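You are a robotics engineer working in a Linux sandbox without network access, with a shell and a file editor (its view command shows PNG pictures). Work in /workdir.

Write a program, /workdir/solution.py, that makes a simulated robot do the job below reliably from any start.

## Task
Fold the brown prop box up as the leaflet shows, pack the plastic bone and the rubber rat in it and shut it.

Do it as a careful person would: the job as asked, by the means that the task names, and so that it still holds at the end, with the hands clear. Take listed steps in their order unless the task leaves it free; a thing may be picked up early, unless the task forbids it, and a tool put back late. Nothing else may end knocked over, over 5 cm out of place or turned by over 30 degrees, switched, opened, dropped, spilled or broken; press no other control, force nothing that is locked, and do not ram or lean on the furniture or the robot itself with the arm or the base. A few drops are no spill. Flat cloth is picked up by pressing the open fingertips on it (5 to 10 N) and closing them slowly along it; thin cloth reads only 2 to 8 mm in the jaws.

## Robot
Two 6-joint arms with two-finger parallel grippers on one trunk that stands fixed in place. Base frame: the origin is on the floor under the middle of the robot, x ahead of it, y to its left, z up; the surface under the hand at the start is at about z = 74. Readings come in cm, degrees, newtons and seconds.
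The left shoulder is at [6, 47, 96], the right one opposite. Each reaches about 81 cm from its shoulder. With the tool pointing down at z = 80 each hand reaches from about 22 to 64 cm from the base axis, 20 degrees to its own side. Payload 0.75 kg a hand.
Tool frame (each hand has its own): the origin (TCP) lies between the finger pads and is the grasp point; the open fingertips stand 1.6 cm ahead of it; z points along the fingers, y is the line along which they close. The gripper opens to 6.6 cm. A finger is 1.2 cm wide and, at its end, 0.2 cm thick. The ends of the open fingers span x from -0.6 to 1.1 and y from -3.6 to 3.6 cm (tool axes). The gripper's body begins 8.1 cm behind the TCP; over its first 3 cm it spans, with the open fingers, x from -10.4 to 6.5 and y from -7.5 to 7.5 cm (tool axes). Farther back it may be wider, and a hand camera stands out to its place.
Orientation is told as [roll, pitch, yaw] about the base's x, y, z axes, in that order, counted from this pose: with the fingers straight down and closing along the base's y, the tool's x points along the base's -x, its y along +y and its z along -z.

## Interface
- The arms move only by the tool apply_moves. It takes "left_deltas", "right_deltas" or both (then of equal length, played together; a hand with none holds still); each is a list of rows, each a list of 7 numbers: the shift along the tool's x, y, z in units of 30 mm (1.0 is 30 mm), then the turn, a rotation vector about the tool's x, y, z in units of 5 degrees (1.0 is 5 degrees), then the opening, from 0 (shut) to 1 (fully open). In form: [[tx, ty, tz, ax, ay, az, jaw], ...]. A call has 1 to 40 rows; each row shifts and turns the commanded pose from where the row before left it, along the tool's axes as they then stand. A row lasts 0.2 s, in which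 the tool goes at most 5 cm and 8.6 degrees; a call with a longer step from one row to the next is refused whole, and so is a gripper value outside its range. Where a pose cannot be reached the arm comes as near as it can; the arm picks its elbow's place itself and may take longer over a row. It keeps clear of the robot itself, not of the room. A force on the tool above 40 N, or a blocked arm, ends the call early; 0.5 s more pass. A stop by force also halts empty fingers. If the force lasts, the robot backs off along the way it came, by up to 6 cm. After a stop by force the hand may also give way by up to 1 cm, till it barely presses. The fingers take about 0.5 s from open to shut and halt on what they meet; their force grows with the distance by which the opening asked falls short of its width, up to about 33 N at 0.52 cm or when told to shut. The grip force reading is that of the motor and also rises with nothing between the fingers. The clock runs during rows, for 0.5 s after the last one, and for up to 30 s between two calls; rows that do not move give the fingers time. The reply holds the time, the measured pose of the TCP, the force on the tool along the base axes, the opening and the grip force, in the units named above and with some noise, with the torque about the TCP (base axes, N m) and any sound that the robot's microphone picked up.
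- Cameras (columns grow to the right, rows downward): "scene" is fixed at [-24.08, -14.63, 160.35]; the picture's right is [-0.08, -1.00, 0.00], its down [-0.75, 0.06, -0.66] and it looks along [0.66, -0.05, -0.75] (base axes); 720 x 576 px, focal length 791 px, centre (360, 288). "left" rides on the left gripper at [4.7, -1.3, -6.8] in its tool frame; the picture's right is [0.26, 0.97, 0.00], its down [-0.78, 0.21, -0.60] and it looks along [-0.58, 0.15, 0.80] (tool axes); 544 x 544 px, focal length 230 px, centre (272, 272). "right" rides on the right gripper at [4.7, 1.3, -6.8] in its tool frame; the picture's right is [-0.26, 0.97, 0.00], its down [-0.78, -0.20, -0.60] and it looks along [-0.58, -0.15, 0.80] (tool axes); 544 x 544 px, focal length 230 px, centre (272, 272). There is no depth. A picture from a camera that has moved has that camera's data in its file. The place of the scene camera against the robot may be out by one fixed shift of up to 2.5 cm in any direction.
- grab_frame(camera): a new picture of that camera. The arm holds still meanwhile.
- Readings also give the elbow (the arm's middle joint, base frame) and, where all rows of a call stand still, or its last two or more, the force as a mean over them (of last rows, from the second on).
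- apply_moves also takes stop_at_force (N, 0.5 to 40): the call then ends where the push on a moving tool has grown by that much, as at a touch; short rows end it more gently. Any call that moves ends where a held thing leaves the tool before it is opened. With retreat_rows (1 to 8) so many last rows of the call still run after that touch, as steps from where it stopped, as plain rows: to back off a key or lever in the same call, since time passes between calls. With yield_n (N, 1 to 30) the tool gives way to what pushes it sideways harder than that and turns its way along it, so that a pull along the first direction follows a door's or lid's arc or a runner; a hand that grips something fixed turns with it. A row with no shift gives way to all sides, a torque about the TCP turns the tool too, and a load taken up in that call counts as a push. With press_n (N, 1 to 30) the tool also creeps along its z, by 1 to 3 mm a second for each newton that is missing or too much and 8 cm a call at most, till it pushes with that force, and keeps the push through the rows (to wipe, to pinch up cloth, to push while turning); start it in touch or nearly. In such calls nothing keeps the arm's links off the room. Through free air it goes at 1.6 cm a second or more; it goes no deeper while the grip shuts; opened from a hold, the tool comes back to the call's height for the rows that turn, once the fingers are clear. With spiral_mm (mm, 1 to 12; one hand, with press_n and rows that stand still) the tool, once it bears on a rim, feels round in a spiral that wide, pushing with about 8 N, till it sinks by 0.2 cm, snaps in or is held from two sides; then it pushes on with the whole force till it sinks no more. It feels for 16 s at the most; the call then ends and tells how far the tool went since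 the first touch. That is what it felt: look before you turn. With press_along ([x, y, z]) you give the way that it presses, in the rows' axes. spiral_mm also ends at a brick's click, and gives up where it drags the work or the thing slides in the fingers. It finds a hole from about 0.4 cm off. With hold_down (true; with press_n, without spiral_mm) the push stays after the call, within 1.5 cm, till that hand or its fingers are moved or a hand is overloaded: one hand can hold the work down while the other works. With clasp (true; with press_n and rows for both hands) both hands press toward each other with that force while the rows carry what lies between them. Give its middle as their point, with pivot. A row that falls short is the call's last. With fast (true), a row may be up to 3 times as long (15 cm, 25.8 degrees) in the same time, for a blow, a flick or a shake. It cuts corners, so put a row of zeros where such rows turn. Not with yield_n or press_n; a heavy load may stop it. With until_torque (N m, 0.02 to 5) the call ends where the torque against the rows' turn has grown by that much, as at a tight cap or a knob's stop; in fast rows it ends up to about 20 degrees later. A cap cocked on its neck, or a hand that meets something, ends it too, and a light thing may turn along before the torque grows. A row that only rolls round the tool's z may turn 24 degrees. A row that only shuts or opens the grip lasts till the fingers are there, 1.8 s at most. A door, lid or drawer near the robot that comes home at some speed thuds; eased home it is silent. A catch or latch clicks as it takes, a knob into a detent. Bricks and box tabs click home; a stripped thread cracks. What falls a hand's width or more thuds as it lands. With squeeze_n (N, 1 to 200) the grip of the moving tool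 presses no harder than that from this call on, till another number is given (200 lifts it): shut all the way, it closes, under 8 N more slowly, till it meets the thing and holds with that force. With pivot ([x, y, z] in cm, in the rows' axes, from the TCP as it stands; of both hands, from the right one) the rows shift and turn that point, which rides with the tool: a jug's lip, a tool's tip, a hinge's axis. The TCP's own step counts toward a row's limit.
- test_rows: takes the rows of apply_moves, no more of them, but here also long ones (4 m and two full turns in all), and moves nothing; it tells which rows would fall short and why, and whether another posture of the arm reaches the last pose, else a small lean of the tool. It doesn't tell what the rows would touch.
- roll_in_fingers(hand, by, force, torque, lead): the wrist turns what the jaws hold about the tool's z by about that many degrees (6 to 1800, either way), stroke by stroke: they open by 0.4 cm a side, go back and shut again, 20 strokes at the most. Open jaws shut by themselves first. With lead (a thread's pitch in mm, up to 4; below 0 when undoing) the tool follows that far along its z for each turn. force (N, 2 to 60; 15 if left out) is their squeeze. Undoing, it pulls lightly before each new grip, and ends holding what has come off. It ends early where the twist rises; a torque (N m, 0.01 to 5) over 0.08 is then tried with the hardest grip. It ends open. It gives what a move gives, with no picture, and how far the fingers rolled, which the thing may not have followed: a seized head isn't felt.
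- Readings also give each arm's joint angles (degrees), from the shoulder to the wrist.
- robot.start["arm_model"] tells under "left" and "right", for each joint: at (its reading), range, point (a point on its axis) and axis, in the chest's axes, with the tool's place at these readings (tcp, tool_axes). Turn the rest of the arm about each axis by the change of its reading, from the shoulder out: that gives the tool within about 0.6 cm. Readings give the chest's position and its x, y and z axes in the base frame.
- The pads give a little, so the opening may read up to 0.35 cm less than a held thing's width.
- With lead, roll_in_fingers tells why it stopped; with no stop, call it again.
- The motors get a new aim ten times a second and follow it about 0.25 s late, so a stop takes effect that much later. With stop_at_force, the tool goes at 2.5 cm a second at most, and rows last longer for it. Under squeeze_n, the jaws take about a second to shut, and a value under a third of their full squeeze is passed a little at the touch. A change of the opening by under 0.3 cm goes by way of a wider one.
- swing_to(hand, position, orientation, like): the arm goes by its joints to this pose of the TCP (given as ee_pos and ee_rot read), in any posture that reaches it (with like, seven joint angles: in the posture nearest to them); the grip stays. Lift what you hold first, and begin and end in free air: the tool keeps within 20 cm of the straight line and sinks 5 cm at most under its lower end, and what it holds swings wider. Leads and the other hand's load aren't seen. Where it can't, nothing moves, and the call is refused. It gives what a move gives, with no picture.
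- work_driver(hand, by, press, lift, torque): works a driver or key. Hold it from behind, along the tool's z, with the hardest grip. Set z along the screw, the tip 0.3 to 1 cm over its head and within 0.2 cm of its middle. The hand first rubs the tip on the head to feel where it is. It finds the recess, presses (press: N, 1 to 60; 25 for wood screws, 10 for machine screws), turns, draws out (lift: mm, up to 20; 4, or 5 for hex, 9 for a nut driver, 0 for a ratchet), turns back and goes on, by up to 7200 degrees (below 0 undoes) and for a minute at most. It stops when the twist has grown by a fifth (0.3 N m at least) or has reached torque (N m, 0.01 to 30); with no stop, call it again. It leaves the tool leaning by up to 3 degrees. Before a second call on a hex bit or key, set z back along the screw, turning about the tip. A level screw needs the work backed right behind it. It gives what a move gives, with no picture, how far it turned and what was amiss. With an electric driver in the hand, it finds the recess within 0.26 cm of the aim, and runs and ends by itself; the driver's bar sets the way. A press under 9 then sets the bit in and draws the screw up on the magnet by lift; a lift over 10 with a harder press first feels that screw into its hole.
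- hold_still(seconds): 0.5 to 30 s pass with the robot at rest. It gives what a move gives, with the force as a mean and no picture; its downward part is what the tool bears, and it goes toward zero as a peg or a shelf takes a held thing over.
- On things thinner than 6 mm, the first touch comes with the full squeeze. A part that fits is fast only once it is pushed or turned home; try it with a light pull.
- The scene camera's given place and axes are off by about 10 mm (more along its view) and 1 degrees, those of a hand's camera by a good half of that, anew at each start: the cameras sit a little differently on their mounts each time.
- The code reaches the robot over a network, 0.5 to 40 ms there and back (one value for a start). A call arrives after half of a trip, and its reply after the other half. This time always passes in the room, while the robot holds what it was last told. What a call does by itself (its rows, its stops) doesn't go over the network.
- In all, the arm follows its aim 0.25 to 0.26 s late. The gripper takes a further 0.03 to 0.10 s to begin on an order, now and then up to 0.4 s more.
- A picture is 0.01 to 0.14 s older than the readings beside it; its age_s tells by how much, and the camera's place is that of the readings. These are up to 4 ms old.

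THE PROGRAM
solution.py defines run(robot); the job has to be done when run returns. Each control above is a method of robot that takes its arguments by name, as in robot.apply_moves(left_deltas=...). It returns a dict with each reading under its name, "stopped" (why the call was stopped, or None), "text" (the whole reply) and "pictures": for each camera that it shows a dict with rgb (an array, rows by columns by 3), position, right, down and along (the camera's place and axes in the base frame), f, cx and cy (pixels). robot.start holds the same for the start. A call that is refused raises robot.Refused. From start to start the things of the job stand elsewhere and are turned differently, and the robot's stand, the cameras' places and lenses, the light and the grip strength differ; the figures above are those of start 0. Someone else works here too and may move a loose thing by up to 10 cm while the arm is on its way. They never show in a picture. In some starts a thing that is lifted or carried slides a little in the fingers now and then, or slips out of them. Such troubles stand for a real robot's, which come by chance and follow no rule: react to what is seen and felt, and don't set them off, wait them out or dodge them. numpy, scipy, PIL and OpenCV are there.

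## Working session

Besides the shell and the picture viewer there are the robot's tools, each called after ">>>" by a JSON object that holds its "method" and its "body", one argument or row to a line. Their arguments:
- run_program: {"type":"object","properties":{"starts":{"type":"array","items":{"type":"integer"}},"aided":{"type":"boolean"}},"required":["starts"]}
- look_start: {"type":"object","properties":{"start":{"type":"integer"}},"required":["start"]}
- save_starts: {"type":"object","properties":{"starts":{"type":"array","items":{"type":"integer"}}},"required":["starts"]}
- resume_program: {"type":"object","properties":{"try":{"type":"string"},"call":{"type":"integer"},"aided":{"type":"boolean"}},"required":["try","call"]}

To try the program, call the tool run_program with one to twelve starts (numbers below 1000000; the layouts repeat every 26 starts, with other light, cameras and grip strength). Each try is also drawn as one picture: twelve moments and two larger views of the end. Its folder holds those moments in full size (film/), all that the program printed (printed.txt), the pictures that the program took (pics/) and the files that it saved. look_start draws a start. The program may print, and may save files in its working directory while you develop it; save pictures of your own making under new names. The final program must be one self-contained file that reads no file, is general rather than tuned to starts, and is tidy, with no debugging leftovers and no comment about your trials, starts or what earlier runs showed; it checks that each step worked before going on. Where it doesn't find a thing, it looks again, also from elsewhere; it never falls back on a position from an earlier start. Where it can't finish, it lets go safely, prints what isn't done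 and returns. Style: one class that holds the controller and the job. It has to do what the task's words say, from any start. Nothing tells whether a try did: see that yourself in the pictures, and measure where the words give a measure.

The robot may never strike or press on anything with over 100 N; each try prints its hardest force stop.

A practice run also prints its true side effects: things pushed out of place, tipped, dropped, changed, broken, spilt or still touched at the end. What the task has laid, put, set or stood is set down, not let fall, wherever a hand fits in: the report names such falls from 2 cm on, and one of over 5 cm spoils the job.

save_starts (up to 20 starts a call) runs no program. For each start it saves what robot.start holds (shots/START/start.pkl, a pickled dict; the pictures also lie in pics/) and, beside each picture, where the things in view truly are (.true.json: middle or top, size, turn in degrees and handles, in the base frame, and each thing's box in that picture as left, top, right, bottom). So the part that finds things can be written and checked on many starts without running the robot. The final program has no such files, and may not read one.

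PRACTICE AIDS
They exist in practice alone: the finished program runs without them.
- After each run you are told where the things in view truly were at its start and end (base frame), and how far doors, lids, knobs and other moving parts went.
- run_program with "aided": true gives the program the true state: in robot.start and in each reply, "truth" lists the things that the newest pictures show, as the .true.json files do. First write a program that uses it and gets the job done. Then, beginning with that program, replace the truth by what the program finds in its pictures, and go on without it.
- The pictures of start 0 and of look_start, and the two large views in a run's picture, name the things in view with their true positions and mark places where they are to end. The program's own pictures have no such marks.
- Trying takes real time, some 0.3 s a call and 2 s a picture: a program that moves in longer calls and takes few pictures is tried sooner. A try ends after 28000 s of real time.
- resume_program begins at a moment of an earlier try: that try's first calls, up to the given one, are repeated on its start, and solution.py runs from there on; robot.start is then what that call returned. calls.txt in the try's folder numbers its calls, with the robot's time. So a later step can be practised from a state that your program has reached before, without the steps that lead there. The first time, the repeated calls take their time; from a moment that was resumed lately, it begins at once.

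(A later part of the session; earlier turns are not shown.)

```bash
cd /workdir; wc -l fin/*.py; awk '/== 8 /{f=1} /== 10 /{f=0} f' runs/081_start49/log.txt | cut -c1-220 | head -150
```

```text
   303 fin/a_geom.py
   272 fin/b_vision.py
    78 fin/c_room.py
    59 fin/d_ways.py
   338 fin/e_steps.py
   394 fin/f_core.py
   223 fin/g_plan.py
   350 fin/h_fold.py
   181 fin/i_pack.py
    52 fin/j_run.py
     9 fin/x1.py
     2 fin/x2.py
    23 fin/x3.py
    82 fin/z_dev.py
  2366 total
#208 == 8 creasing the top of the front wall t=557 real=856
#210   look r ok 98:0.97 (41,-20,9)e(1.1,-0.1,-0.5) 
#211     r (0.1,16.4,0.9) e(0.1,-0.1,-0.1) r(-0.5,-0.3,0.1) j6.6 w6.6 F(0,-1,5) 
#212     r (-0.2,16.3,0.1) e(-0.1,0.0,0.0) r(0.3,-0.1,-0.7) j6.6 w6.5 F(4,4,27) 
#213     r (-0.4,15.6,0.2) e(-0.3,-0.3,-0.1) r(-0.4,0.2,-0.1) j3.9 w5.5 F(11,20,14) 
#214     r (-0.5,15.1,1.5) e(-0.3,-0.3,0.0) r(-0.9,-0.4,1.6) j4.0 w5.3 F(7,11,15) 
#216     r (-0.1,16.3,7.2) e(0.1,0.0,0.2) r(0.0,-0.1,-0.2) j6.6 w6.6 F(-13,-16,1) 
#217  stroke 0 sq9 (1,0) 12 1 peak 32 slid-0.8
#219   look r ok 88:0.91 (41,-21,10)e(1.1,-0.1,-0.6) 
#222   look l ok 74:0.84 (41,-21,11)e(1.0,-0.2,-0.5) 
#224   look l ok 199:0.99 (41,-21,11)e(0.9,-0.1,-0.2) 
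#226   look l ok 196:0.98 (41,-21,11)e(0.7,0.0,0.1) 
#228   look l ok 283:0.99 (41,-21,11)e(0.7,0.0,0.1) 
#230   look l ok 206:0.96 (41,-21,11)e(0.7,0.1,0.1) 
#232   look l ok 102:0.99 (41,-21,11)e(0.7,0.1,0.2) 
#234   look l ok 100:0.96 (41,-21,11)e(0.7,0.0,0.2) 
#236   look l ok 206:0.96 (41,-21,11)e(0.7,0.0,0.2) 
#238     r (0.0,10.8,1.4) e(0.0,0.0,0.2) r(0.0,-0.4,-0.1) j0.0 w0.0 F(-12,-6,7) 
#239     r (-0.1,10.7,0.2) e(-0.1,-0.1,0.0) r(-0.3,-0.3,0.5) j0.0 w0.0 F(-10,-5,28) 
#241   look l ok 183:0.99 (41,-21,11)e(0.7,0.1,0.2) 
#242     l (-2.7,19.3,1.1) e(0.3,0.2,0.0) r(0.2,0.0,0.5) j2.5 w2.5 F(-5,17,16) 
#243     l (-2.7,16.1,3.0) e(0.3,0.0,0.1) r(0.2,-0.1,0.3) j2.5 w2.5 F(3,1,-9) 
#244     l (-2.7,14.3,1.1) e(0.3,0.3,0.0) r(0.3,-0.3,0.4) j2.5 w2.5 F(-5,22,17) 
#245     l (-2.9,13.7,2.2) e(0.1,0.5,-1.2) r(1.6,-0.2,-0.1) j3.4 w3.5 F(7,-14,-19) 
#246     l (-2.7,12.0,3.1) e(0.3,0.9,-1.7) r(1.9,0.1,0.6) j3.5 w3.8 F(-5,34,12) 
#248     l (-2.9,18.8,9.5) e(0.1,0.1,0.2) r(0.0,-0.4,0.2) j3.5 w3.5 F(0,2,-7) 
#249     r (-0.1,10.7,10.3) e(-0.1,-0.1,0.1) r(0.0,0.3,0.4) j0.0 w0.0 F(-2,1,-10) 
#251   look l ok 169:0.98 (42,-21,13)e(0.7,0.1,0.2) wt=45~4/56 iw=15~4/4
#251 == 9 locking the front wall t=651 real=983
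#251  drag (42,-21,13) -> (40,-6,12)
#254   look r ok 122:0.95 (42,-21,13)e(0.6,0.1,0.2) wt=45~4/56 iw=15~4/4
#255     r (-8.6,-1.9,8.8) e(0.0,0.1,-0.1) r(0.0,-0.2,0.2) j4.0 w4.9 F(2,1,5) 
#256     r (-8.5,-2.1,2.9) e(0.0,-0.1,0.0) r(-0.2,-0.1,-0.1) j4.0 w4.5 F(1,1,4) 
#257     r (-8.4,-2.1,3.2) e(0.2,-0.1,0.1) r(0.1,0.1,-0.2) j0.0 w0.2 F(2,0,-3) 
#258     r (-6.6,12.9,3.1) e(0.0,-0.2,0.1) r(-0.1,-0.2,-0.3) j0.0 w0.2 F(-10,-11,4) 
#259     r (-8.9,-2.1,10.1) e(-0.3,-0.1,0.1) r(0.0,-0.2,0.1) j4.0 w4.0 F(-1,-1,-9) 
#261   look r ok 159:0.99 (40,-6,11)e(0.6,0.2,-0.1) wt=45~4/56 iw=15~4/4
#264   look l ok 138:0.97 (40,-6,11)e(0.5,0.2,0.3) wt=46~3/56 iw=15~4/4
#266     r (0.1,-4.9,1.5) e(0.1,0.1,0.3) r(0.1,-0.3,0.2) j0.0 w0.0 F(2,2,5) 
#267     r (-0.1,-5.1,0.2) e(-0.1,-0.1,0.0) r(-0.2,-0.2,0.1) j0.0 w0.0 F(9,3,31) 
#269   look l ok 104:0.97 (40,-6,11)e(0.5,0.2,0.3) wt=46~3/56 iw=15~4/4
#270     l (0.0,16.6,6.3) e(0.0,-0.1,0.0) r(-0.1,0.3,-0.1) j3.2 w3.2 F(-6,11,4) 
#271     l (0.1,14.8,2.7) e(0.1,-0.1,0.0) r(-0.1,-0.3,-0.3) j0.0 w0.2 F(-7,10,5) 
#272     l (0.1,12.0,6.4) e(0.1,-0.5,0.5) r(-1.1,-0.3,-0.3) j0.0 w0.2 F(-6,24,-2) 
#274     l (-0.1,14.0,10.1) e(-0.1,0.0,0.3) r(-0.5,0.2,-0.4) j3.2 w3.2 F(-1,1,-8) 
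#276   look l ok 103:0.95 (40,-6,11)e(0.5,0.1,0.2) fw=22~1/22 wt=47~3/56 iw=15~4/4
#277     l (-0.1,15.0,1.0) e(-0.1,0.0,-0.2) r(0.5,0.2,0.3) j0.0 w0.0 F(2,-3,5) 
#278     l (0.3,12.0,2.4) e(0.3,0.0,0.1) r(0.2,0.1,0.5) j0.0 w0.0 F(2,5,-12) 
#279     l (0.2,11.0,3.3) e(0.2,0.0,-0.1) r(0.1,-0.2,0.6) j0.0 w0.0 F(1,6,-12) 
#280     l (-0.1,9.3,3.9) e(-0.1,0.0,-0.2) r(0.4,-0.1,-0.3) j0.0 w0.0 F(-7,15,6) 
#282     l (0.1,15.3,5.2) e(0.1,0.0,-0.1) r(0.0,-0.1,0.2) j4.3 w4.3 F(6,-10,-10) 
#283     l (0.0,11.9,5.4) e(0.0,0.0,-0.1) r(-0.1,0.1,-0.1) j4.3 w4.3 F(-3,7,6) 
#284     l (-0.1,10.2,5.2) e(-0.1,0.1,-0.1) r(0.0,0.0,-0.2) j4.3 w4.3 F(-5,9,8) 
#285     l (-0.3,8.3,5.1) e(-0.3,-0.2,0.0) r(0.0,0.1,-0.2) j4.1 w4.2 F(-6,13,8) 
#286     l (-0.3,7.7,4.6) e(-0.3,-0.1,0.0) r(0.1,0.0,-0.5) j4.4 w4.6 F(-6,15,10) 
#287     l (-0.4,7.4,4.3) e(-0.4,-0.1,0.1) r(-0.1,0.2,-0.3) j4.2 w4.3 F(-7,11,8) 
#288     l (-0.3,7.1,3.7) e(-0.3,-0.1,0.1) r(0.1,0.2,-0.6) j4.2 w4.3 F(-7,16,7) 
#289     l (-0.3,7.0,3.7) e(-0.3,-0.1,1.1) r(-0.5,0.2,-0.8) j3.8 w3.9 F(-12,27,21) 
#290   ! stopped in row 2 (left): F at 40 N  (-0.3,6.9,3.5)
#292   ! stopped in row 6 (left): the held thing left the tool (-0.2,7.0,1.3)
#293   ! stopped in row 3 (left): the held thing left the tool (-0.1,-5.1,0.2)
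#294     l (-0.2,7.0,1.3) e(-0.2,-0.1,-0.2) r(0.0,0.1,0.1) j3.4 w3.5 F(5,-8,0) 
#295     l (-0.4,7.4,0.1) e(-0.4,0.2,-0.1) r(1.3,0.1,-0.2) j3.3 w4.0 F(-8,20,19) 
#296     l (-0.4,7.6,0.1) e(-0.4,0.0,-0.1) r(0.3,0.1,-0.1) j2.4 w3.8 F(8,-24,-3) 
#297     l (-0.1,7.9,0.1) e(-0.1,-0.2,-0.1) r(0.0,0.0,0.1) j1.6 w3.8 F(9,-25,-3) 
#298     l (-0.1,8.0,0.1) e(-0.1,-0.3,0.0) r(-0.1,0.0,0.2) j0.8 w3.7 F(9,-25,-6) 
#299     l (-0.2,8.2,0.1) e(-0.2,-0.2,0.0) r(0.0,0.1,0.2) j0.0 w3.7 F(9,-24,-7) 
#300     l (-0.2,8.7,0.5) e(-0.2,0.4,-0.4) r(1.1,0.3,0.0) j2.6 w3.7 F(0,-2,-7) 
#301     l (0.1,8.3,1.0) e(0.1,0.0,0.1) r(-0.1,0.1,-0.4) j2.6 w3.7 F(-7,25,8) 
#302     l (0.0,8.3,0.7) e(0.0,-0.1,-0.2) r(0.0,0.0,-0.2) j0.0 w3.8 F(3,-5,6) 
#303     l (-0.1,8.4,0.2) e(-0.1,0.1,-0.5) r(0.3,0.0,0.2) j0.0 w3.8 F(-3,6,21) 
#304     l (-0.2,8.7,0.6) e(-0.2,0.4,-0.3) r(1.2,0.1,0.0) j0.0 w3.7 F(-2,3,-8) 
#305     l (-0.1,8.6,0.2) e(-0.1,0.2,-0.5) r(0.7,0.2,0.0) j0.0 w3.6 F(-4,6,23) 
#306     l (-0.1,8.6,0.2) e(-0.1,0.2,-0.5) r(0.6,0.3,0.0) j0.0 w3.6 F(5,-11,34) 
#307     l (-0.1,8.6,0.2) e(-0.1,0.2,-0.5) r(0.7,0.3,0.0) j0.0 w3.6 F(-9,21,16) 
#308     l (-0.1,8.6,0.2) e(-0.1,0.2,-0.5) r(0.6,0.3,-0.1) j0.0 w3.6 F(-4,11,34) 
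#309   ! stopped in row 16 (left): F at 40 N  (-0.4,9.2,0.5)
#311   ! stopped in row 3 (left): F at 40 N  (-0.8,9.4,0.3)
#313   ! stopped in row 3 (left): F at 40 N  (-0.8,9.5,0.4)
#314     l (-0.8,9.5,0.4) e(-0.8,1.2,-7.3) r(5.7,1.7,0.6) j2.6 w3.5 F(-4,8,-2) 
#315     r (0.1,-5.0,10.4) e(0.1,-0.1,0.2) r(-0.1,0.0,-0.1) j0.0 w0.0 F(-1,0,-10) 
#317   look l ok 196:0.83 (40,-5,12)e(0.4,0.6,0.1) lfe=90~4/82 rfe=90~4/84 fw=57~1/52 wt=88~5/29 iw=122~5/68
#320     r (0.1,-4.9,1.6) e(0.1,0.1,0.4) r(-0.3,-0.4,0.2) j0.0 w0.0 F(3,3,6) 
#321     r (-0.1,-5.1,0.2) e(-0.1,-0.1,0.0) r(-0.3,-0.1,-0.1) j0.0 w0.0 F(-4,-2,31) 
#323   look l ok 112:0.74 135:0.77 (40,-5,12)e(0.5,0.6,0.1) ls=84~1/82 rs=86~1/84 lfe=90~3/81 rfe=90~4/84 lbe=80~3/83 rbe=79~2/83 fw=57~1/51 wt=88~6/29 iw=123~5/68
#324     l (-0.3,15.1,5.2) e(-0.3,-0.2,-0.1) r(-0.2,0.3,-0.8) j4.3 w4.3 F(-6,10,6) 
#325     l (-0.2,11.7,5.4) e(-0.2,-0.2,-0.1) r(-0.2,0.1,-0.3) j4.3 w4.3 F(-6,9,7) 
#326     l (-0.3,9.9,5.3) e(-0.3,-0.2,0.0) r(-0.2,-0.1,-0.4) j4.3 w4.3 F(-5,11,7) 
#327     l (-0.3,8.1,5.3) e(-0.3,-0.4,0.2) r(-0.3,-0.1,-0.7) j4.1 w4.2 F(-5,12,6) 
#328     l (-0.4,7.8,4.4) e(-0.4,0.0,-0.3) r(0.4,-0.1,-0.2) j4.4 w4.5 F(-5,12,6) 
#329     l (-0.4,7.3,4.1) e(-0.4,-0.2,0.0) r(-0.2,-0.1,-0.6) j4.2 w4.2 F(-7,11,7) 
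#330     l (-0.3,7.2,3.4) e(-0.3,0.0,-0.2) r(0.2,0.0,-0.3) j4.2 w4.2 F(-7,14,6) 
#331     l (-0.1,7.1,2.3) e(-0.1,0.1,-0.3) r(0.3,-0.4,0.1) j3.8 w3.8 F(-7,14,3) 
#332     l (-0.1,7.1,1.4) e(-0.1,-0.1,-0.1) r(0.0,-0.8,0.1) j3.4 w3.4 F(-6,17,5) 
#333     l (0.0,7.2,0.1) e(0.0,0.0,0.0) r(0.3,-0.5,0.0) j3.3 w3.4 F(-2,4,9) 
#334     l (-0.2,7.4,0.1) e(-0.2,-0.3,-0.1) r(-0.1,-0.2,0.3) j2.4 w2.6 F(1,-13,-8) 
#335     l (-0.2,7.6,0.1) e(-0.2,-0.4,0.0) r(-0.6,-0.2,0.2) j1.6 w2.2 F(6,-26,-7) 
#336     l (-0.3,7.8,0.1) e(-0.3,-0.5,0.0) r(-0.8,-0.1,0.2) j0.8 w2.2 F(9,-34,-9) 
#337     l (-0.4,8.0,0.1) e(-0.4,-0.4,0.0) r(-0.7,-0.1,0.3) j0.0 w2.2 F(8,-33,-10) 
#338     l (-0.2,8.2,0.5) e(-0.2,-0.1,-0.4) r(0.0,-0.2,-0.1) j2.6 w2.7 F(-4,-1,-17) 
#339     l (-0.2,8.2,0.5) e(-0.2,-0.1,-0.4) r(0.0,-0.1,0.1) j2.6 w2.7 F(-10,16,-3) 
#340   ! stopped in row 8 (left): F at 40 N  (-0.3,8.1,0.7)
#342     l (-0.3,8.1,0.8) e(-0.3,-0.2,-0.1) r(-0.3,0.1,0.1) j0.0 w2.3 F(2,-9,-10) 
#343     l (-0.3,8.1,0.2) e(-0.3,-0.2,-0.5) r(-0.3,0.1,0.1) j0.0 w2.3 F(4,-13,13) 
#344     l (-0.3,8.2,0.4) e(-0.3,-0.1,-0.5) r(0.0,0.1,0.1) j0.0 w2.1 F(3,-16,-13) 
#345     l (-0.3,8.2,0.2) e(-0.3,-0.1,-0.5) r(-0.1,0.2,0.1) j0.0 w2.1 F(-6,8,9) 
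#346     l (-0.3,8.2,0.2) e(-0.3,-0.1,-0.5) r(-0.2,0.1,0.1) j0.0 w2.1 F(6,-21,21) 
#347     l (-0.3,8.2,0.2) e(-0.3,-0.1,-0.5) r(0.1,0.2,0.1) j0.0 w2.1 F(4,-14,10) 
#348     l (-0.3,8.2,0.2) e(-0.3,-0.2,-0.5) r(0.1,0.2,0.1) j0.0 w2.1 F(4,-14,22) 
#349   ! stopped in row 14 (left): F at 40 N  (-0.3,8.0,0.7)
#351   ! stopped in row 3 (left): F at 40 N  (-0.5,8.4,0.3)
#353   ! stopped in row 3 (left): F at 40 N  (-0.7,8.8,0.3)
#354     l (-0.7,8.6,0.3) e(-0.7,0.3,-7.3) r(4.1,0.9,0.8) j2.6 w2.7 F(0,1,-2) 
#355     r (0.1,-5.2,10.4) e(0.1,-0.3,0.2) r(0.0,-0.2,-0.2) j0.0 w0.0 F(-1,0,-9) 
#357   look l BAD 163:0.67 147:0.72 (40,-5,12)e(1.1,-0.4,-0.9) ls=90~3/83 rs=90~3/84 lfe=90~4/82 rfe=90~4/84 lbe=80~3/83 rbe=79~2/83 fw=89~12/52 wt=82~6/29 iw=97~12/76
#359   look l ok 192:0.99 (39,-4,13)e(0.4,0.5,-0.2) ls=89~1/83 lfe=90~2/82 rfe=90~2/84 fw=52~2/52 wt=82~6/29 iw=99~5/76
#361   look l ok 119:0.77 123:0.79 (39,-4,13)e(0.5,0.5,-0.2) ls=87~1/83 rs=88~1/84 lfe=90~2/82 rfe=91~2/84 lbe=79~1/83 rbe=79~2/83 fw=54~1/52 wt=83~5/29 iw=99~5/76
#364     r (0.1,-5.0,1.3) e(0.1,0.0,0.1) r(-0.3,0.1,0.2) j0.0 w0.0 F(-2,-1,4) 
#365     r (0.0,-5.1,0.2) e(0.0,-0.1,0.0) r(-0.3,-0.4,0.1) j0.0 w0.0 F(2,0,31) 
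#367   look l BAD 63:0.67 64:0.68 (39,-4,13)e(0.5,0.5,-0.2) ls=87~1/83 rs=88~1/84 lfe=90~2/82 rfe=91~2/84 lbe=79~2/83 rbe=79~2/83 fw=54~2/52 wt=83~6/29 iw=99~5/76
#369   look l ok 147:0.92 (39,-4,13)e(0.5,0.5,-0.2) ls=88~1/82 lfe=91~2/82 rfe=91~2/84 wt=83~6/29 iw=99~5/76
#371   look l BAD 67:0.64 73:0.70 (39,-4,13)e(0.5,0.5,-0.2) ls=88~1/82 rs=87~1/84 lfe=91~2/82 rfe=91~2/84 lbe=79~2/83 rbe=79~2/83 fw=54~1/52 wt=83~6/29 iw=99~5/76
#372     l (0.1,15.2,5.3) e(0.1,-0.1,0.0) r(-0.2,0.3,0.6) j4.3 w4.3 F(-5,9,5) 
#373     l (0.0,11.7,5.5) e(0.0,-0.2,0.0) r(-0.2,0.3,-0.2) j4.3 w4.3 F(-5,9,5) 
#374     l (-0.1,10.0,5.3) e(-0.1,-0.1,0.0) r(0.0,0.4,0.0) j4.3 w4.3 F(-6,10,6) 
#375     l (-0.1,8.3,5.2) e(-0.1,-0.3,0.1) r(-0.4,0.3,-0.4) j4.1 w4.2 F(-5,11,6) 
#376     l (-0.1,7.7,4.8) e(-0.1,-0.1,0.2) r(-0.3,0.1,-0.4) j4.4 w4.6 F(-1,6,-8) 
#377     l (-0.1,7.4,3.9) e(-0.1,-0.1,-0.2) r(0.3,-0.2,-0.2) j4.2 w4.0 F(-5,12,1) 
#378   ! stopped in row 1 (left): the held thing left the tool (-0.2,7.3,3.8)
#380     l (-0.4,7.0,3.4) e(-0.4,-0.2,-0.2) r(0.1,0.2,-0.2) j4.2 w4.2 F(-4,11,4) 
#381     l (-0.2,7.1,2.6) e(-0.2,0.0,0.0) r(-0.2,-0.3,0.0) j3.8 w3.7 F(-7,16,5) 
#382     l (-0.1,6.9,1.7) e(-0.1,-0.2,0.2) r(-0.4,-0.1,-0.1) j3.4 w3.5 F(-7,17,4) 
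#383     l (0.0,7.3,0.1) e(0.0,0.1,-0.1) r(0.1,-0.1,0.3) j3.3 w3.4 F(-7,18,7) 
#384     l (-0.3,7.4,0.1) e(-0.3,-0.2,-0.1) r(-0.4,0.1,0.4) j2.4 w2.5 F(7,-24,-8) 
#385     l (-0.3,7.6,0.1) e(-0.3,-0.4,0.0) r(-0.6,0.0,0.5) j1.6 w2.2 F(7,-29,-8) 
#386     l (-0.4,7.8,0.1) e(-0.4,-0.5,0.0) r(-0.6,0.0,0.5) j0.8 w2.2 F(8,-33,-11) 
#387     l (-0.4,7.9,0.2) e(-0.4,-0.4,0.1) r(-0.5,0.2,0.4) j0.0 w2.2 F(8,-33,-10) 
#388   ! stopped in row 5 (left): F at 40 N  (-0.5,8.0,0.3)
#390     l (-0.5,8.1,0.5) e(-0.5,-0.3,-0.4) r(0.2,0.2,0.2) j2.6 w2.7 F(-2,-3,-17) 
#391     l (-0.5,8.2,0.6) e(-0.5,-0.1,-0.3) r(-0.1,0.1,-0.1) j2.6 w2.7 F(-8,16,-4) 
#392     l (-0.5,8.0,0.9) e(-0.5,-0.3,0.0) r(-0.1,0.1,-0.3) j0.0 w2.3 F(9,-33,-11) 
#393     l (-0.6,8.1,0.2) e(-0.6,-0.2,-0.5) r(-0.2,0.4,-0.3) j0.0 w2.3 F(0,-11,8) 
#394     l (-0.5,8.3,0.4) e(-0.5,-0.1,-0.5) r(0.3,0.2,-0.4) j0.0 w2.1 F(8,-29,-21) 
#395     l (-0.6,8.2,0.2) e(-0.6,-0.1,-0.5) r(0.0,0.2,-0.3) j0.0 w2.1 F(2,-10,8) 
#396     l (-0.6,8.2,0.2) e(-0.6,-0.1,-0.5) r(0.0,0.2,-0.3) j0.0 w2.1 F(-3,-1,18) 
#397     l (-0.5,8.3,0.2) e(-0.5,-0.1,-0.5) r(0.3,0.3,-0.3) j0.0 w2.1 F(-6,7,3) 
#398     l (-0.6,8.2,0.2) e(-0.6,-0.1,-0.5) r(0.2,0.3,-0.3) j0.0 w2.1 F(5,-25,21) 
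#399   ! stopped in row 15 (left): F at 40 N  (-0.5,8.4,0.7)
#401   ! stopped in row 3 (left): F at 40 N  (-0.8,8.6,0.7)
#403   ! stopped in row 3 (left): F at 40 N  (-0.9,8.8,0.8)
```

```bash
cd /workdir; cat runs/081_start29/log.txt | cut -c1-220 | head -80; echo ------; awk '/== 14 /{f=1} f' runs/081_start28/log.txt | cut -c1-220 | head -60
```

```text
#0 == 0 finding the things t=0 real=0
#7   look s ok 285:1.00 (40,-4,28)e(0.8,1.2,-0.2) 
#9   look r ok 280:1.00 (40,-4,27)e(0.0,1.2,-0.9) 
#11   look r ok 298:0.98 (39,-4,28)e(-0.3,0.6,-0.4) 
#13   look r ok 187:0.98 (39,-4,28)e(-0.3,0.6,-0.4) 
#15   look r ok 79:1.00 (39,-4,28)e(-0.4,0.5,-0.4) 
#17   look r ok 227:1.00 (39,-5,27)e(-1.0,0.4,-0.5) 
#17 == 1 measuring the right hand t=29 real=41
#20   look r ok 94:0.82 (39,-5,28)e(-0.9,0.4,-0.5) 
#22   look r ok 197:0.98 (39,-5,28)e(-0.9,0.3,-0.5) 
#24   look r ok 135:1.00 (39,-5,28)e(-0.9,0.2,-0.5) 
#26   look r ok 179:0.98 (39,-5,27)e(-1.0,0.2,-0.5) 
#28   look r ok 137:0.93 (39,-5,27)e(-0.9,0.2,-0.5) 
#30   look r ok 151:0.98 (39,-5,27)e(-0.9,0.2,-0.6) 
#32   look r ok 196:0.98 (39,-5,27)e(-1.0,0.2,-0.5) 
#32 == 2 raising the right side t=66 real=84
#32  drag (39,-5,27) -> (40,-26,30)
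#34   look r ok 97:0.88 (39,-5,27)e(-0.9,0.2,-0.6) 
#41   look r ok 107:0.87 (40,-22,34)e(-0.7,0.0,0.3) 
#41  drag (40,-22,34) -> (40,-26,30)
#48   look r ok 114:0.97 (39,-25,34)e(-1.0,0.1,0.1) 
#50   look r ok 167:0.97 (39,-25,34)e(-1.0,0.2,0.0) 
#56  stroke -0 sq0 (0,-1) 10 1 peak None slid-0.6
#58   look r ok 123:0.97 (40,-25,34)e(-1.3,0.3,-0.3) rs=10~2/5
#60   look r ok 147:0.96 (40,-25,34)e(-1.2,0.3,-0.4) 
#68  stroke 8 sq1 (0,-1) 10 1 peak 52 slid-1.2
#70   look r ok 111:0.97 (41,-24,35)e(-1.2,0.2,0.2) rs=25~1/24
#72   look r ok 147:0.97 (41,-24,35)e(-1.1,0.2,0.1) 
#79  stroke 25 sq1 (0,-1) 10 1 peak 75 slid-0.7
#81   look r ok 135:0.95 (41,-24,36)e(-1.1,0.2,-0.2) rs=41~2/40
#89  stroke 41 sq1 (0,-1) 10 1 peak 125 slid-0.4
#91   look r ok 122:0.93 (42,-24,36)e(-1.1,0.2,-0.1) rs=72~1/71
#91  drag (42,-24,36) -> (40,-26,30)
#93   look r ok 140:0.97 (42,-24,36)e(-1.1,0.2,-0.1) 
#100   look r ok 134:0.95 (40,-26,24)e(-1.2,0.4,0.2) 
#102   look r ok 162:0.98 (40,-26,24)e(-1.1,0.3,0.2) 
#102  overbend 72
#110   look r ok 144:0.97 (42,-26,23)e(-1.1,0.5,0.1) rs=81~1/81 rfe=-2~4/-0 rbe=1~1/-0
#110  overbend 81
#118   look r ok 140:0.96 (43,-25,23)e(-1.2,0.4,-0.3) rs=82~1/82 rfe=-4~4/-0 rbe=1~1/-0
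#118 == 3 raising the left side t=277 real=423
#120   look r ok 218:0.98 (43,-25,23)e(-1.1,0.3,-0.1) rfe=-4~1/-0
#126  stroke -0 sq0 (0,1) 10 -1 peak None slid-0.9
#128   look r ok 190:0.99 (42,-26,24)e(-0.9,0.2,-0.2) ls=5~1/6
#130   look r ok 172:0.98 (42,-26,24)e(-1.0,0.3,-0.2) 
#135   ! right OUT: row 7 (row 7: the arm can't take that pose from this posture; short by 0.6 cm and 1.0 degrees) (8.7,0.2,1.5)
#138   ! right OUT: row 8 (row 8: the arm can't take that pose from this posture; short by 0.8 cm and 1.0 degrees) (9.6,0.3,2.0)
#139   ! right OUT: row 1 (row 1: the arm can't take that pose from this posture; short by 0.5 cm and 2.0 degrees) (9.6,0.3,1.9)
#141  stroke 5 sq1 (0,1) 16 -1 peak 50 slid-1.5
#143   look r ok 207:0.98 (41,-26,25)e(-0.9,0.3,0.0) ls=18~1/19
#145   look r ok 183:0.98 (41,-26,25)e(-1.0,0.4,0.0) 
#147   ! stopped in row 9 (right): F at 42 N  (10.0,-0.2,0.0)
#150   ! right OUT: row 8 (row 8: the arm can't take that pose from this posture; short by 0.4 cm and 2.0 degrees) (8.9,0.0,1.3)
#153   ! right OUT: row 9 (row 9: the arm can't take that pose from this posture; short by 0.6 cm and 1.0 degrees) (9.5,0.0,1.9)
#154   ! right OUT: row 1 (row 1: the arm can't take that pose from this posture; short by 0.6 cm and 2.0 degrees) (9.5,0.0,1.8)
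#156  stroke 18 sq1 (0,1) 16 -1 peak 61 slid-1.3
#158   look r ok 185:0.98 (39,-27,27)e(-1.0,0.4,0.5) ls=35~1/34
#160   look r ok 192:0.96 (39,-27,27)e(-1.0,0.5,0.5) 
#162   look r ok 136:0.92 (39,-27,26)e(-1.0,0.4,0.5) 
#170  stroke 35 sq1 (0,-1) 16 -1 peak 125 slid-1.1
#172   look r ok 126:0.98 (39,-28,27)e(-1.0,0.1,0.3) ls=68~1/68
#172  overbend 68
#180   look r ok 132:0.98 (36,-30,31)e(-1.1,0.5,-0.1) ls=69~1/68 lfe=-1~1/-0 lbe=1~1/-0
#180  drag (36,-30,31) -> (38,-24,18)
#182   look r ok 102:0.91 (36,-30,31)e(-1.2,0.5,-0.2) 
#189   look r ok 122:0.91 (39,-23,17)e(-1.2,0.5,-0.2) 
#191   look r ok 85:0.99 (39,-23,17)e(-1.1,0.4,-0.2) 
#191  overbend 68
#199   look r ok 127:0.97 (36,-24,19)e(-1.1,0.4,-0.1) ls=68~1/68 lfe=-1~1/-0 lbe=1~1/-0
#199 == SETBACK raising the left side the left side does not stay up 
#203   look r ok 131:0.94 (36,-24,19)e(-0.9,0.4,0.2) 
#203 == 3 raising the left side t=488 real=744
#205   look r ok 71:0.97 (36,-24,19)e(-0.9,0.3,0.2) 
#205  overbend 69
#213   look r ok 127:0.99 (33,-26,21)e(-1.2,0.4,0.0) ls=69~1/68 lfe=-1~1/-0 lbe=1~1/-0
#213  drag (33,-26,21) -> (38,-24,18)
#215   look r ok 107:0.94 (33,-26,21)e(-1.1,0.4,0.1) 
#222   look r ok 128:0.74 165:0.94 (39,-26,31)e(-1.0,0.4,0.7) ls=70~1/69 rs=78~2/77 lfe=-1~1/-0 rfe=-3~1/-0 lbe=0~1/-0 rbe=1~2/-0
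#224   look r ok 143:0.97 (39,-26,31)e(-1.0,0.3,0.6) 
#224  overbend 69
------
#587 == 14 packing the rubber rat t=1386 real=1955
#587  carry rubber rat -0.5 left (39,-9,285) (0.5,0.2,-0.9)
#587  carry rubber rat 1.4 left (34,12,330) (0.8,0.2,-0.6)
#588 == SETBACK packing the rubber rat the left hand cannot reach its work 
#592   look r ok 139:0.86 (36,-8,5)e(0.3,0.5,0.9) 
#592 == 14 packing the rubber rat t=1401 real=1969
#592  carry rubber rat -0.5 left (39,-9,285) (0.5,0.2,-0.9)
#592  carry rubber rat 1.4 left (34,12,330) (0.8,0.2,-0.6)
#593 == SETBACK packing the rubber rat the left hand cannot reach its work 
#595   look r ok 141:0.87 (36,-8,5)e(0.3,0.5,0.9) 
#595 == 14 packing the rubber rat t=1409 real=1978
#595  carry rubber rat -0.5 left (39,-9,285) (0.5,0.2,-0.9)
#595  carry rubber rat 1.4 left (34,12,330) (0.8,0.2,-0.6)
#596 == SETBACK packing the rubber rat the left hand cannot reach its work 
#596 == END t=1414 real=1983 False []
```

```bash
cd /workdir; cat fin/i_pack.py fin/j_run.py
```

```text
    # ------------------------------------------------------------ the bone and the rat

    def sight(self, name, shot, middle, half):
        """Look for a loose thing in a shot and note where it is."""
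        view = self.view(shot)
        score, pose = find_item(view, name, middle, half) if view else (0, None)
        if score > ITEM_SEEN:
            self.items[name] = pose
        return score > ITEM_SEEN

    def find_thing(self, name):
        """Search for a loose thing: where it last was, then all over the table, with either hand's camera."""
        places = [pose[:2] for pose in [self.items.pop(name, None)] if pose is not None] + [vec(38, 12), vec(56, 14), vec(46, -12)]
        for height, place, hand in product((14, 22), places, HANDS):
            origin, frame = self.frame()
            postures = [q for _, q in self.overviews(hand, (place - origin[:2]) @ frame[:2, :2], (height,))]
            if postures:
                self.park(HANDS[hand == 'left'])
                self.swing(hand, min(postures, key=lambda q: abs(q[3:] - [0, 80, 90 * (height > 14)]).sum()), OPEN)
                if self.sight(name, self.shoot(hand), place, 22):
                    return
        raise Stuck(f'the {name} is nowhere to be seen')

    def in_the_way(self, name):
        """Points on the raised card and on the other things, in the base frame."""
        origin, frame = self.frame()
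        others = [pose for other, pose in self.items.items() if other != name] + [self.from_box(pose) for pose in self.packed.values()]
        bodies = [np.c_[item_points(pose) + side * polar(pose[2] + 90), [TABLE_Z + 2] * 5] for pose in others for side in (-1.2, 1.2)]
        return cKDTree(np.vstack([origin + raised_card(self.state[STATE['folds']]) @ frame.T, *bodies]))

    def from_box(self, pose):
        origin, frame = self.frame()
        return vec(*(origin[:2] + frame[:2, :2] @ pose[:2]), pose[2] + self.state[STATE['box']][2])

    def plan_carry(self, name, spots, merits, hands=HANDS):
        """The best way to take a thing to one of some spots: its margin, the hand, the spot and the hand's poses."""
        twists = np.repeat([0, -20, 20], 2)
        picks, obstacles, plans = self.items[name] + np.outer(twists + [0, 180] * 3, [0, 0, 1]), self.in_the_way(name), []
        for hand in hands if len(spots) else ():
            role = grasp_role(hand)
            placing = self.role_margins(role, spots, obstacles)
            margin = np.minimum(self.role_margins(role, picks, obstacles)[:, None], placing)
            spin = wrap(spots[:, 2] - picks[:, 2:])
            liking = role.merits + (merits - .003 * abs(spin) - .02 * abs(twists)[:, None])[..., None]
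            worth = np.minimum(margin, 2) + np.minimum(placing, 0) + liking
            for i, j, k in zip(*np.unravel_index(np.argsort(-worth, None)[:60], worth.shape)):
                path = picks[i] + np.linspace(0, 1, 7)[:, None] * vec(*(spots[j] - picks[i])[:2], spin[i, j])
                ways = [role.means[k].raised(7.5).carried(*box_frame(pose)) for pose in path]
                margins, q = self.arm_margin(hand, np.array([w.tcp for w in ways]), np.array([w.R for w in ways]), 3, 59.5)
                if margins.min() > min(0, margin[i, j, k]) - .5 and abs(np.diff(q, axis=0)).max() < 60:
                    plans.append((worth[i, j, k], margin[i, j, k], hand, path[-1], [self.in_box(w) for w in ways]))
                    break
        return max(plans, key=lambda plan: plan[0])[1:] if plans else (-9, None, None, None)

    def inspect(self, hand, way):
        """A shot of the place of a grasp, with the hand turned about as for the grasp."""
        choices = list(product((0, 15, -15, 30, -30), (11, 15, 19)))
        ways = [viewing(way.p[:2], way.R @ about(1, tilt), height, .28) for tilt, height in choices]
        costs = [abs(tilt) / 30 + height / 8 + 15 * max(0, w.R[2] @ [-.3, 0, .95] + .8) for (tilt, height), w in zip(choices, ways)]
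        self.travel(hand, ways[np.argmin(costs - 4 * np.minimum(self.in_the_clear(hand, ways), 0))])
        return self.shoot(hand)

    def pick_up(self, hand, pick):
        """Come down round a thing, a little to one side if a finger lands on it, and shut the fingers."""
        closing, fingers = pick.R[:, 1], pick.R[:, 2]
        self.travel(hand, pick.raised(7.5, jaw=OPEN))
        for aside in (0, 1, -1):
            grasp = pick.shifted(-aside * np.copysign(1, closing[2]) * closing * [1, 1, 0], jaw=OPEN)
            around = grasp.raised(1.6 * abs(closing[2]))
            self.move(hand, around.shifted(UP - 2.5 * fingers))
            self.move(hand, around, step=1)
            if self.here(hand, measured=True).p[2] < around.p[2] + .8:
                break
        self.move(hand, replace(grasp, jaw=0, rows=4), replace(grasp, jaw=0, rows=4), squeeze_n=16, learn=False)

    def holds(self, hand):
        return .7 < self.width(hand) < 5

    def carry(self, name, destinations, floor=0.):
        """Take a thing to the best of the spots that `destinations` gives, and note where it ends up.  False if none can be reached."""
        for _ in range(4):
            margin, hand, spot, ways = self.plan_carry(name, *destinations())
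            if margin < -4:
                return False
            if hand not in self.studied:
                self.study(hand, 7)
                continue
            self.park(HANDS[hand == 'left'])
            before = self.items[name]
            if not self.sight(name, self.inspect(hand, ways[0]), before[:2], 14):
                self.find_thing(name)
            if np.linalg.norm((self.items[name] - before)[:2]) < 3:
                break
        margin, hand, spot, ways = self.plan_carry(name, *destinations(), hands=[hand])
        if margin < -4:
            return False
        place = ways[-1].raised(floor - 7.4)
        self.pick_up(hand, ways[0].raised(-7.5))
        wide = min(self.width(hand) + 1.8, 5.4)
        for leg in (ways[:1], ways[1:], [place.raised(2), place]):
            if self.holds(hand):
                if floor and leg[-1] is place:
                    self.look(hand, slack=0)
                self.move(hand, *(replace(way, jaw=0) for way in leg), step=3)
        for _ in range(3):      # where the trunk keeps the hand from coming down, set the thing down farther out
            if self.holds(hand) and not floor and self.here(hand, measured=True).p[2] > place.p[2] + 1.5:
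                place = place.shifted(3 * self.frame()[1][0])
                self.move(hand, place.raised(5, jaw=0), replace(place, jaw=0))
        if not self.holds(hand):
            here = self.here(hand)
            self.move(hand, replace(here, jaw=wide, rows=3), here.raised(max(1, 10 - here.p[2]), jaw=wide))
            self.items[name] = self.from_box(vec(*here.p[:2], 0))
            self.find_thing(name)
            return True
        self.items[name] = self.from_box(vec(*place.p[:2], spot[2] - self.state[STATE['box']][2]))
        self.move(hand, replace(place, jaw=0, rows=2), replace(place, jaw=wide, rows=4), place.raised(7, jaw=wide), place.raised(10, jaw=OPEN))
        self.disturbed(.3, 1)
        shot = self.inspect(hand, place)
        if floor:
            self.update(shot)
        self.sight(name, shot, self.items[name][:2], 6)
        return True

    def swept(self, route):
        """For each step of a route, the zones that it and the way there need, each with a pose of the box."""
        last = self.state[STATE['box']]
        for name, pose in route.items():
            step = self.steps[name]
            yield [(step.zone, pose)] + [(step.footprint, between) for between in np.linspace(last, pose, 6) if (pose != last).any()]
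            last = pose

    def resting_places(self, name, route, least=-9):
        """Spots on the table where a thing stays out of the way for as long as possible, and their merits."""
        spots = np.array(list(product(range(26, 68, 2), range(-44, 36, 2), range(0, 180, 30))), float)
        points = spots[:, None, :2] + np.arange(-4, 4.1, 2)[:, None] * polar(spots[:, 2]).T[:, None]
        gap, gaps = np.minimum(2 * floor_plan(self.table, points) - 5, 2 * floor_plan(self.room, points) - 9).min(1), []
        for pose in (pose for other, pose in self.items.items() if other != name):
            gap = np.minimum(gap, 2 * cKDTree(item_points(pose)).query(points)[0].min(1) - 10)
        for stage in self.swept(route):
            for zone, pose in stage:
                hopeful = gap > -2
                gap[hopeful] = np.minimum(gap[hopeful], self.item_gap(zone, pose, points[hopeful]))
            gaps.append(np.minimum(gap, 5))
        stretch = np.min([np.linalg.norm(spots[:, :2] - SHOULDER[hand][:2], axis=1) + 6 * (hand == 'right') for hand in HANDS], 0)
        merits = .6 * np.mean(gaps, 0) + 2 * np.minimum(gaps[0] - 1.5, 0) - .08 * stretch
        best = [i for i in np.argsort(-merits)[:80] if gaps[0][i] > least]
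        return np.vstack([spots[best], spots[best] + [0, 0, 180]]), np.tile(merits[best], 2)

    def clear_way(self, route):
        """Move aside a thing that lies in the way of a route's first step.  True if one was handled."""
        for name, pose in self.items.items():
            gap = min(self.item_gap(*needed, item_points(pose)) for needed in next(self.swept(route)))
            if self.moves[name] < 5 and gap < .5 and self.carry(name, partial(self.resting_places, name, route, gap + 1)):
                self.moves[name] += 1
                return True
        return False

    def slots(self):
        """Spots in the tray, clear of the wings and the flap that are to come down into it and of what is packed."""
        spots = np.array([(x, -1.3, yaw + half) for x in (-3.2, -2.6, 2.6, 3.2) for yaw in (80, 90, 100) for half in (0, 180)])
        gaps = np.array([min([tray_margin(spot)] + [cKDTree(item_points(pose)).query(item_points(spot))[0].min() - 4.4
                                                    for pose in self.packed.values()]) for spot in spots])
        return np.array([self.from_box(spot) for spot in spots]), np.minimum(gaps, 1) + 3 * np.minimum(gaps, 0)

    def pack(self, name):
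        for attempt in range(6):
            margin = self.plan_carry(name, *self.slots())[0]
            if margin < -4 and attempt == 1:
                self.drag(self.route('back wall')['back wall'])
            elif margin < .3 and attempt in (0, 2):
                self.carry(name, partial(self.resting_places, name, self.route('lid')))
                continue
            self.carry(name, self.slots, floor=.3)
            origin, frame = self.frame()
            pose = vec(*((self.items[name][:2] - origin[:2]) @ frame[:2, :2]), self.items[name][2] - self.state[STATE['box']][2])
            if tray_margin(pose) > -.8:
                self.packed[name] = pose
                del self.items[name]
                return
        raise Stuck(f'the {name} cannot be put in the box')

    # ------------------------------------------------------------ the job

    def stages(self):
        """Each stage's title, whether its result is in place, and its work."""
        yield 'finding the things', self.table is not None, self.survey
        yield 'measuring the right hand', 'right' in self.studied, partial(self.study, 'right', 7)
        for name in ('right side', 'left side'):
            yield f'raising the {name}', self.locked or self.angle(name) > 70, partial(self.crease, name, 81, 76, WALL_BENDING)
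        for name in ('left front ear', 'right front ear', 'left back ear', 'right back ear'):
            yield f'turning the {name} in', self.locked or self.angle(name) > 64, partial(self.turn_ear, name)
        yield 'creasing the top of the front wall', self.locked or self.inner_slope() > 38, self.bend_wall_top
        yield 'locking the front wall', self.locked, self.roll_front_wall
        for name in ('left lid wing', 'right lid wing'):
            yield f'raising the {name}', self.angle(name) > 80, partial(self.crease, name, 90, 84, WING_BENDING)
        yield 'creasing the lid flap', self.angle('lid flap') > 48, partial(self.crease, 'lid flap', 54, 50, WING_BENDING[:3])
        yield 'raising the back wall', self.angle('back wall') + self.angle('lid') > 16, self.raise_back_wall
        for name in (RAT, BONE):
            yield f'packing the {name}', name in self.packed, partial(self.pack, name)
        yield 'shutting the lid', self.lid_is_shut(), self.shut

    def run(self):
        """Go through the stages; after a setback, look at the box afresh and take up whatever is not in place."""
        setbacks, title = Counter(), None
        while max(setbacks.values(), default=0) < 3 and self.reply['clock'] < PATIENCE:
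            try:
                if setbacks and self.table is not None:
                    self.disturbed(1.5, 4)
                    self.find_box('right')
                for title, done, work in self.stages():
                    if not done:
                        print(f'{self.reply["clock"]:.0f} s: {title}')
                        work()
                self.let_go()
                return
            except (Stuck, self.robot.Refused, ValueError) as trouble:
                setbacks[title] += 1
                print(f'Setback in {title}: {trouble}')
                self.let_go()
        print('Not done:', '; '.join(title for title, done, _ in self.stages() if not done))

    def let_go(self):
        """Stop pressing, set down whatever is held, and take both hands clear."""
        for hand in HANDS:
            way = self.here(hand, measured=True)
            with suppress(Stuck, self.robot.Refused):
                if way.p[2] < 12:
                    wide = min(OPEN, self.width(hand) + 1.5)
                    self.move(hand, way.raised(0, rows=3), way.raised(.3, jaw=wide, rows=3), way.raised(12 - way.p[2], jaw=wide), learn=False)
        for hand in HANDS:
            with suppress(self.robot.Refused):
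                self.park(hand)
```

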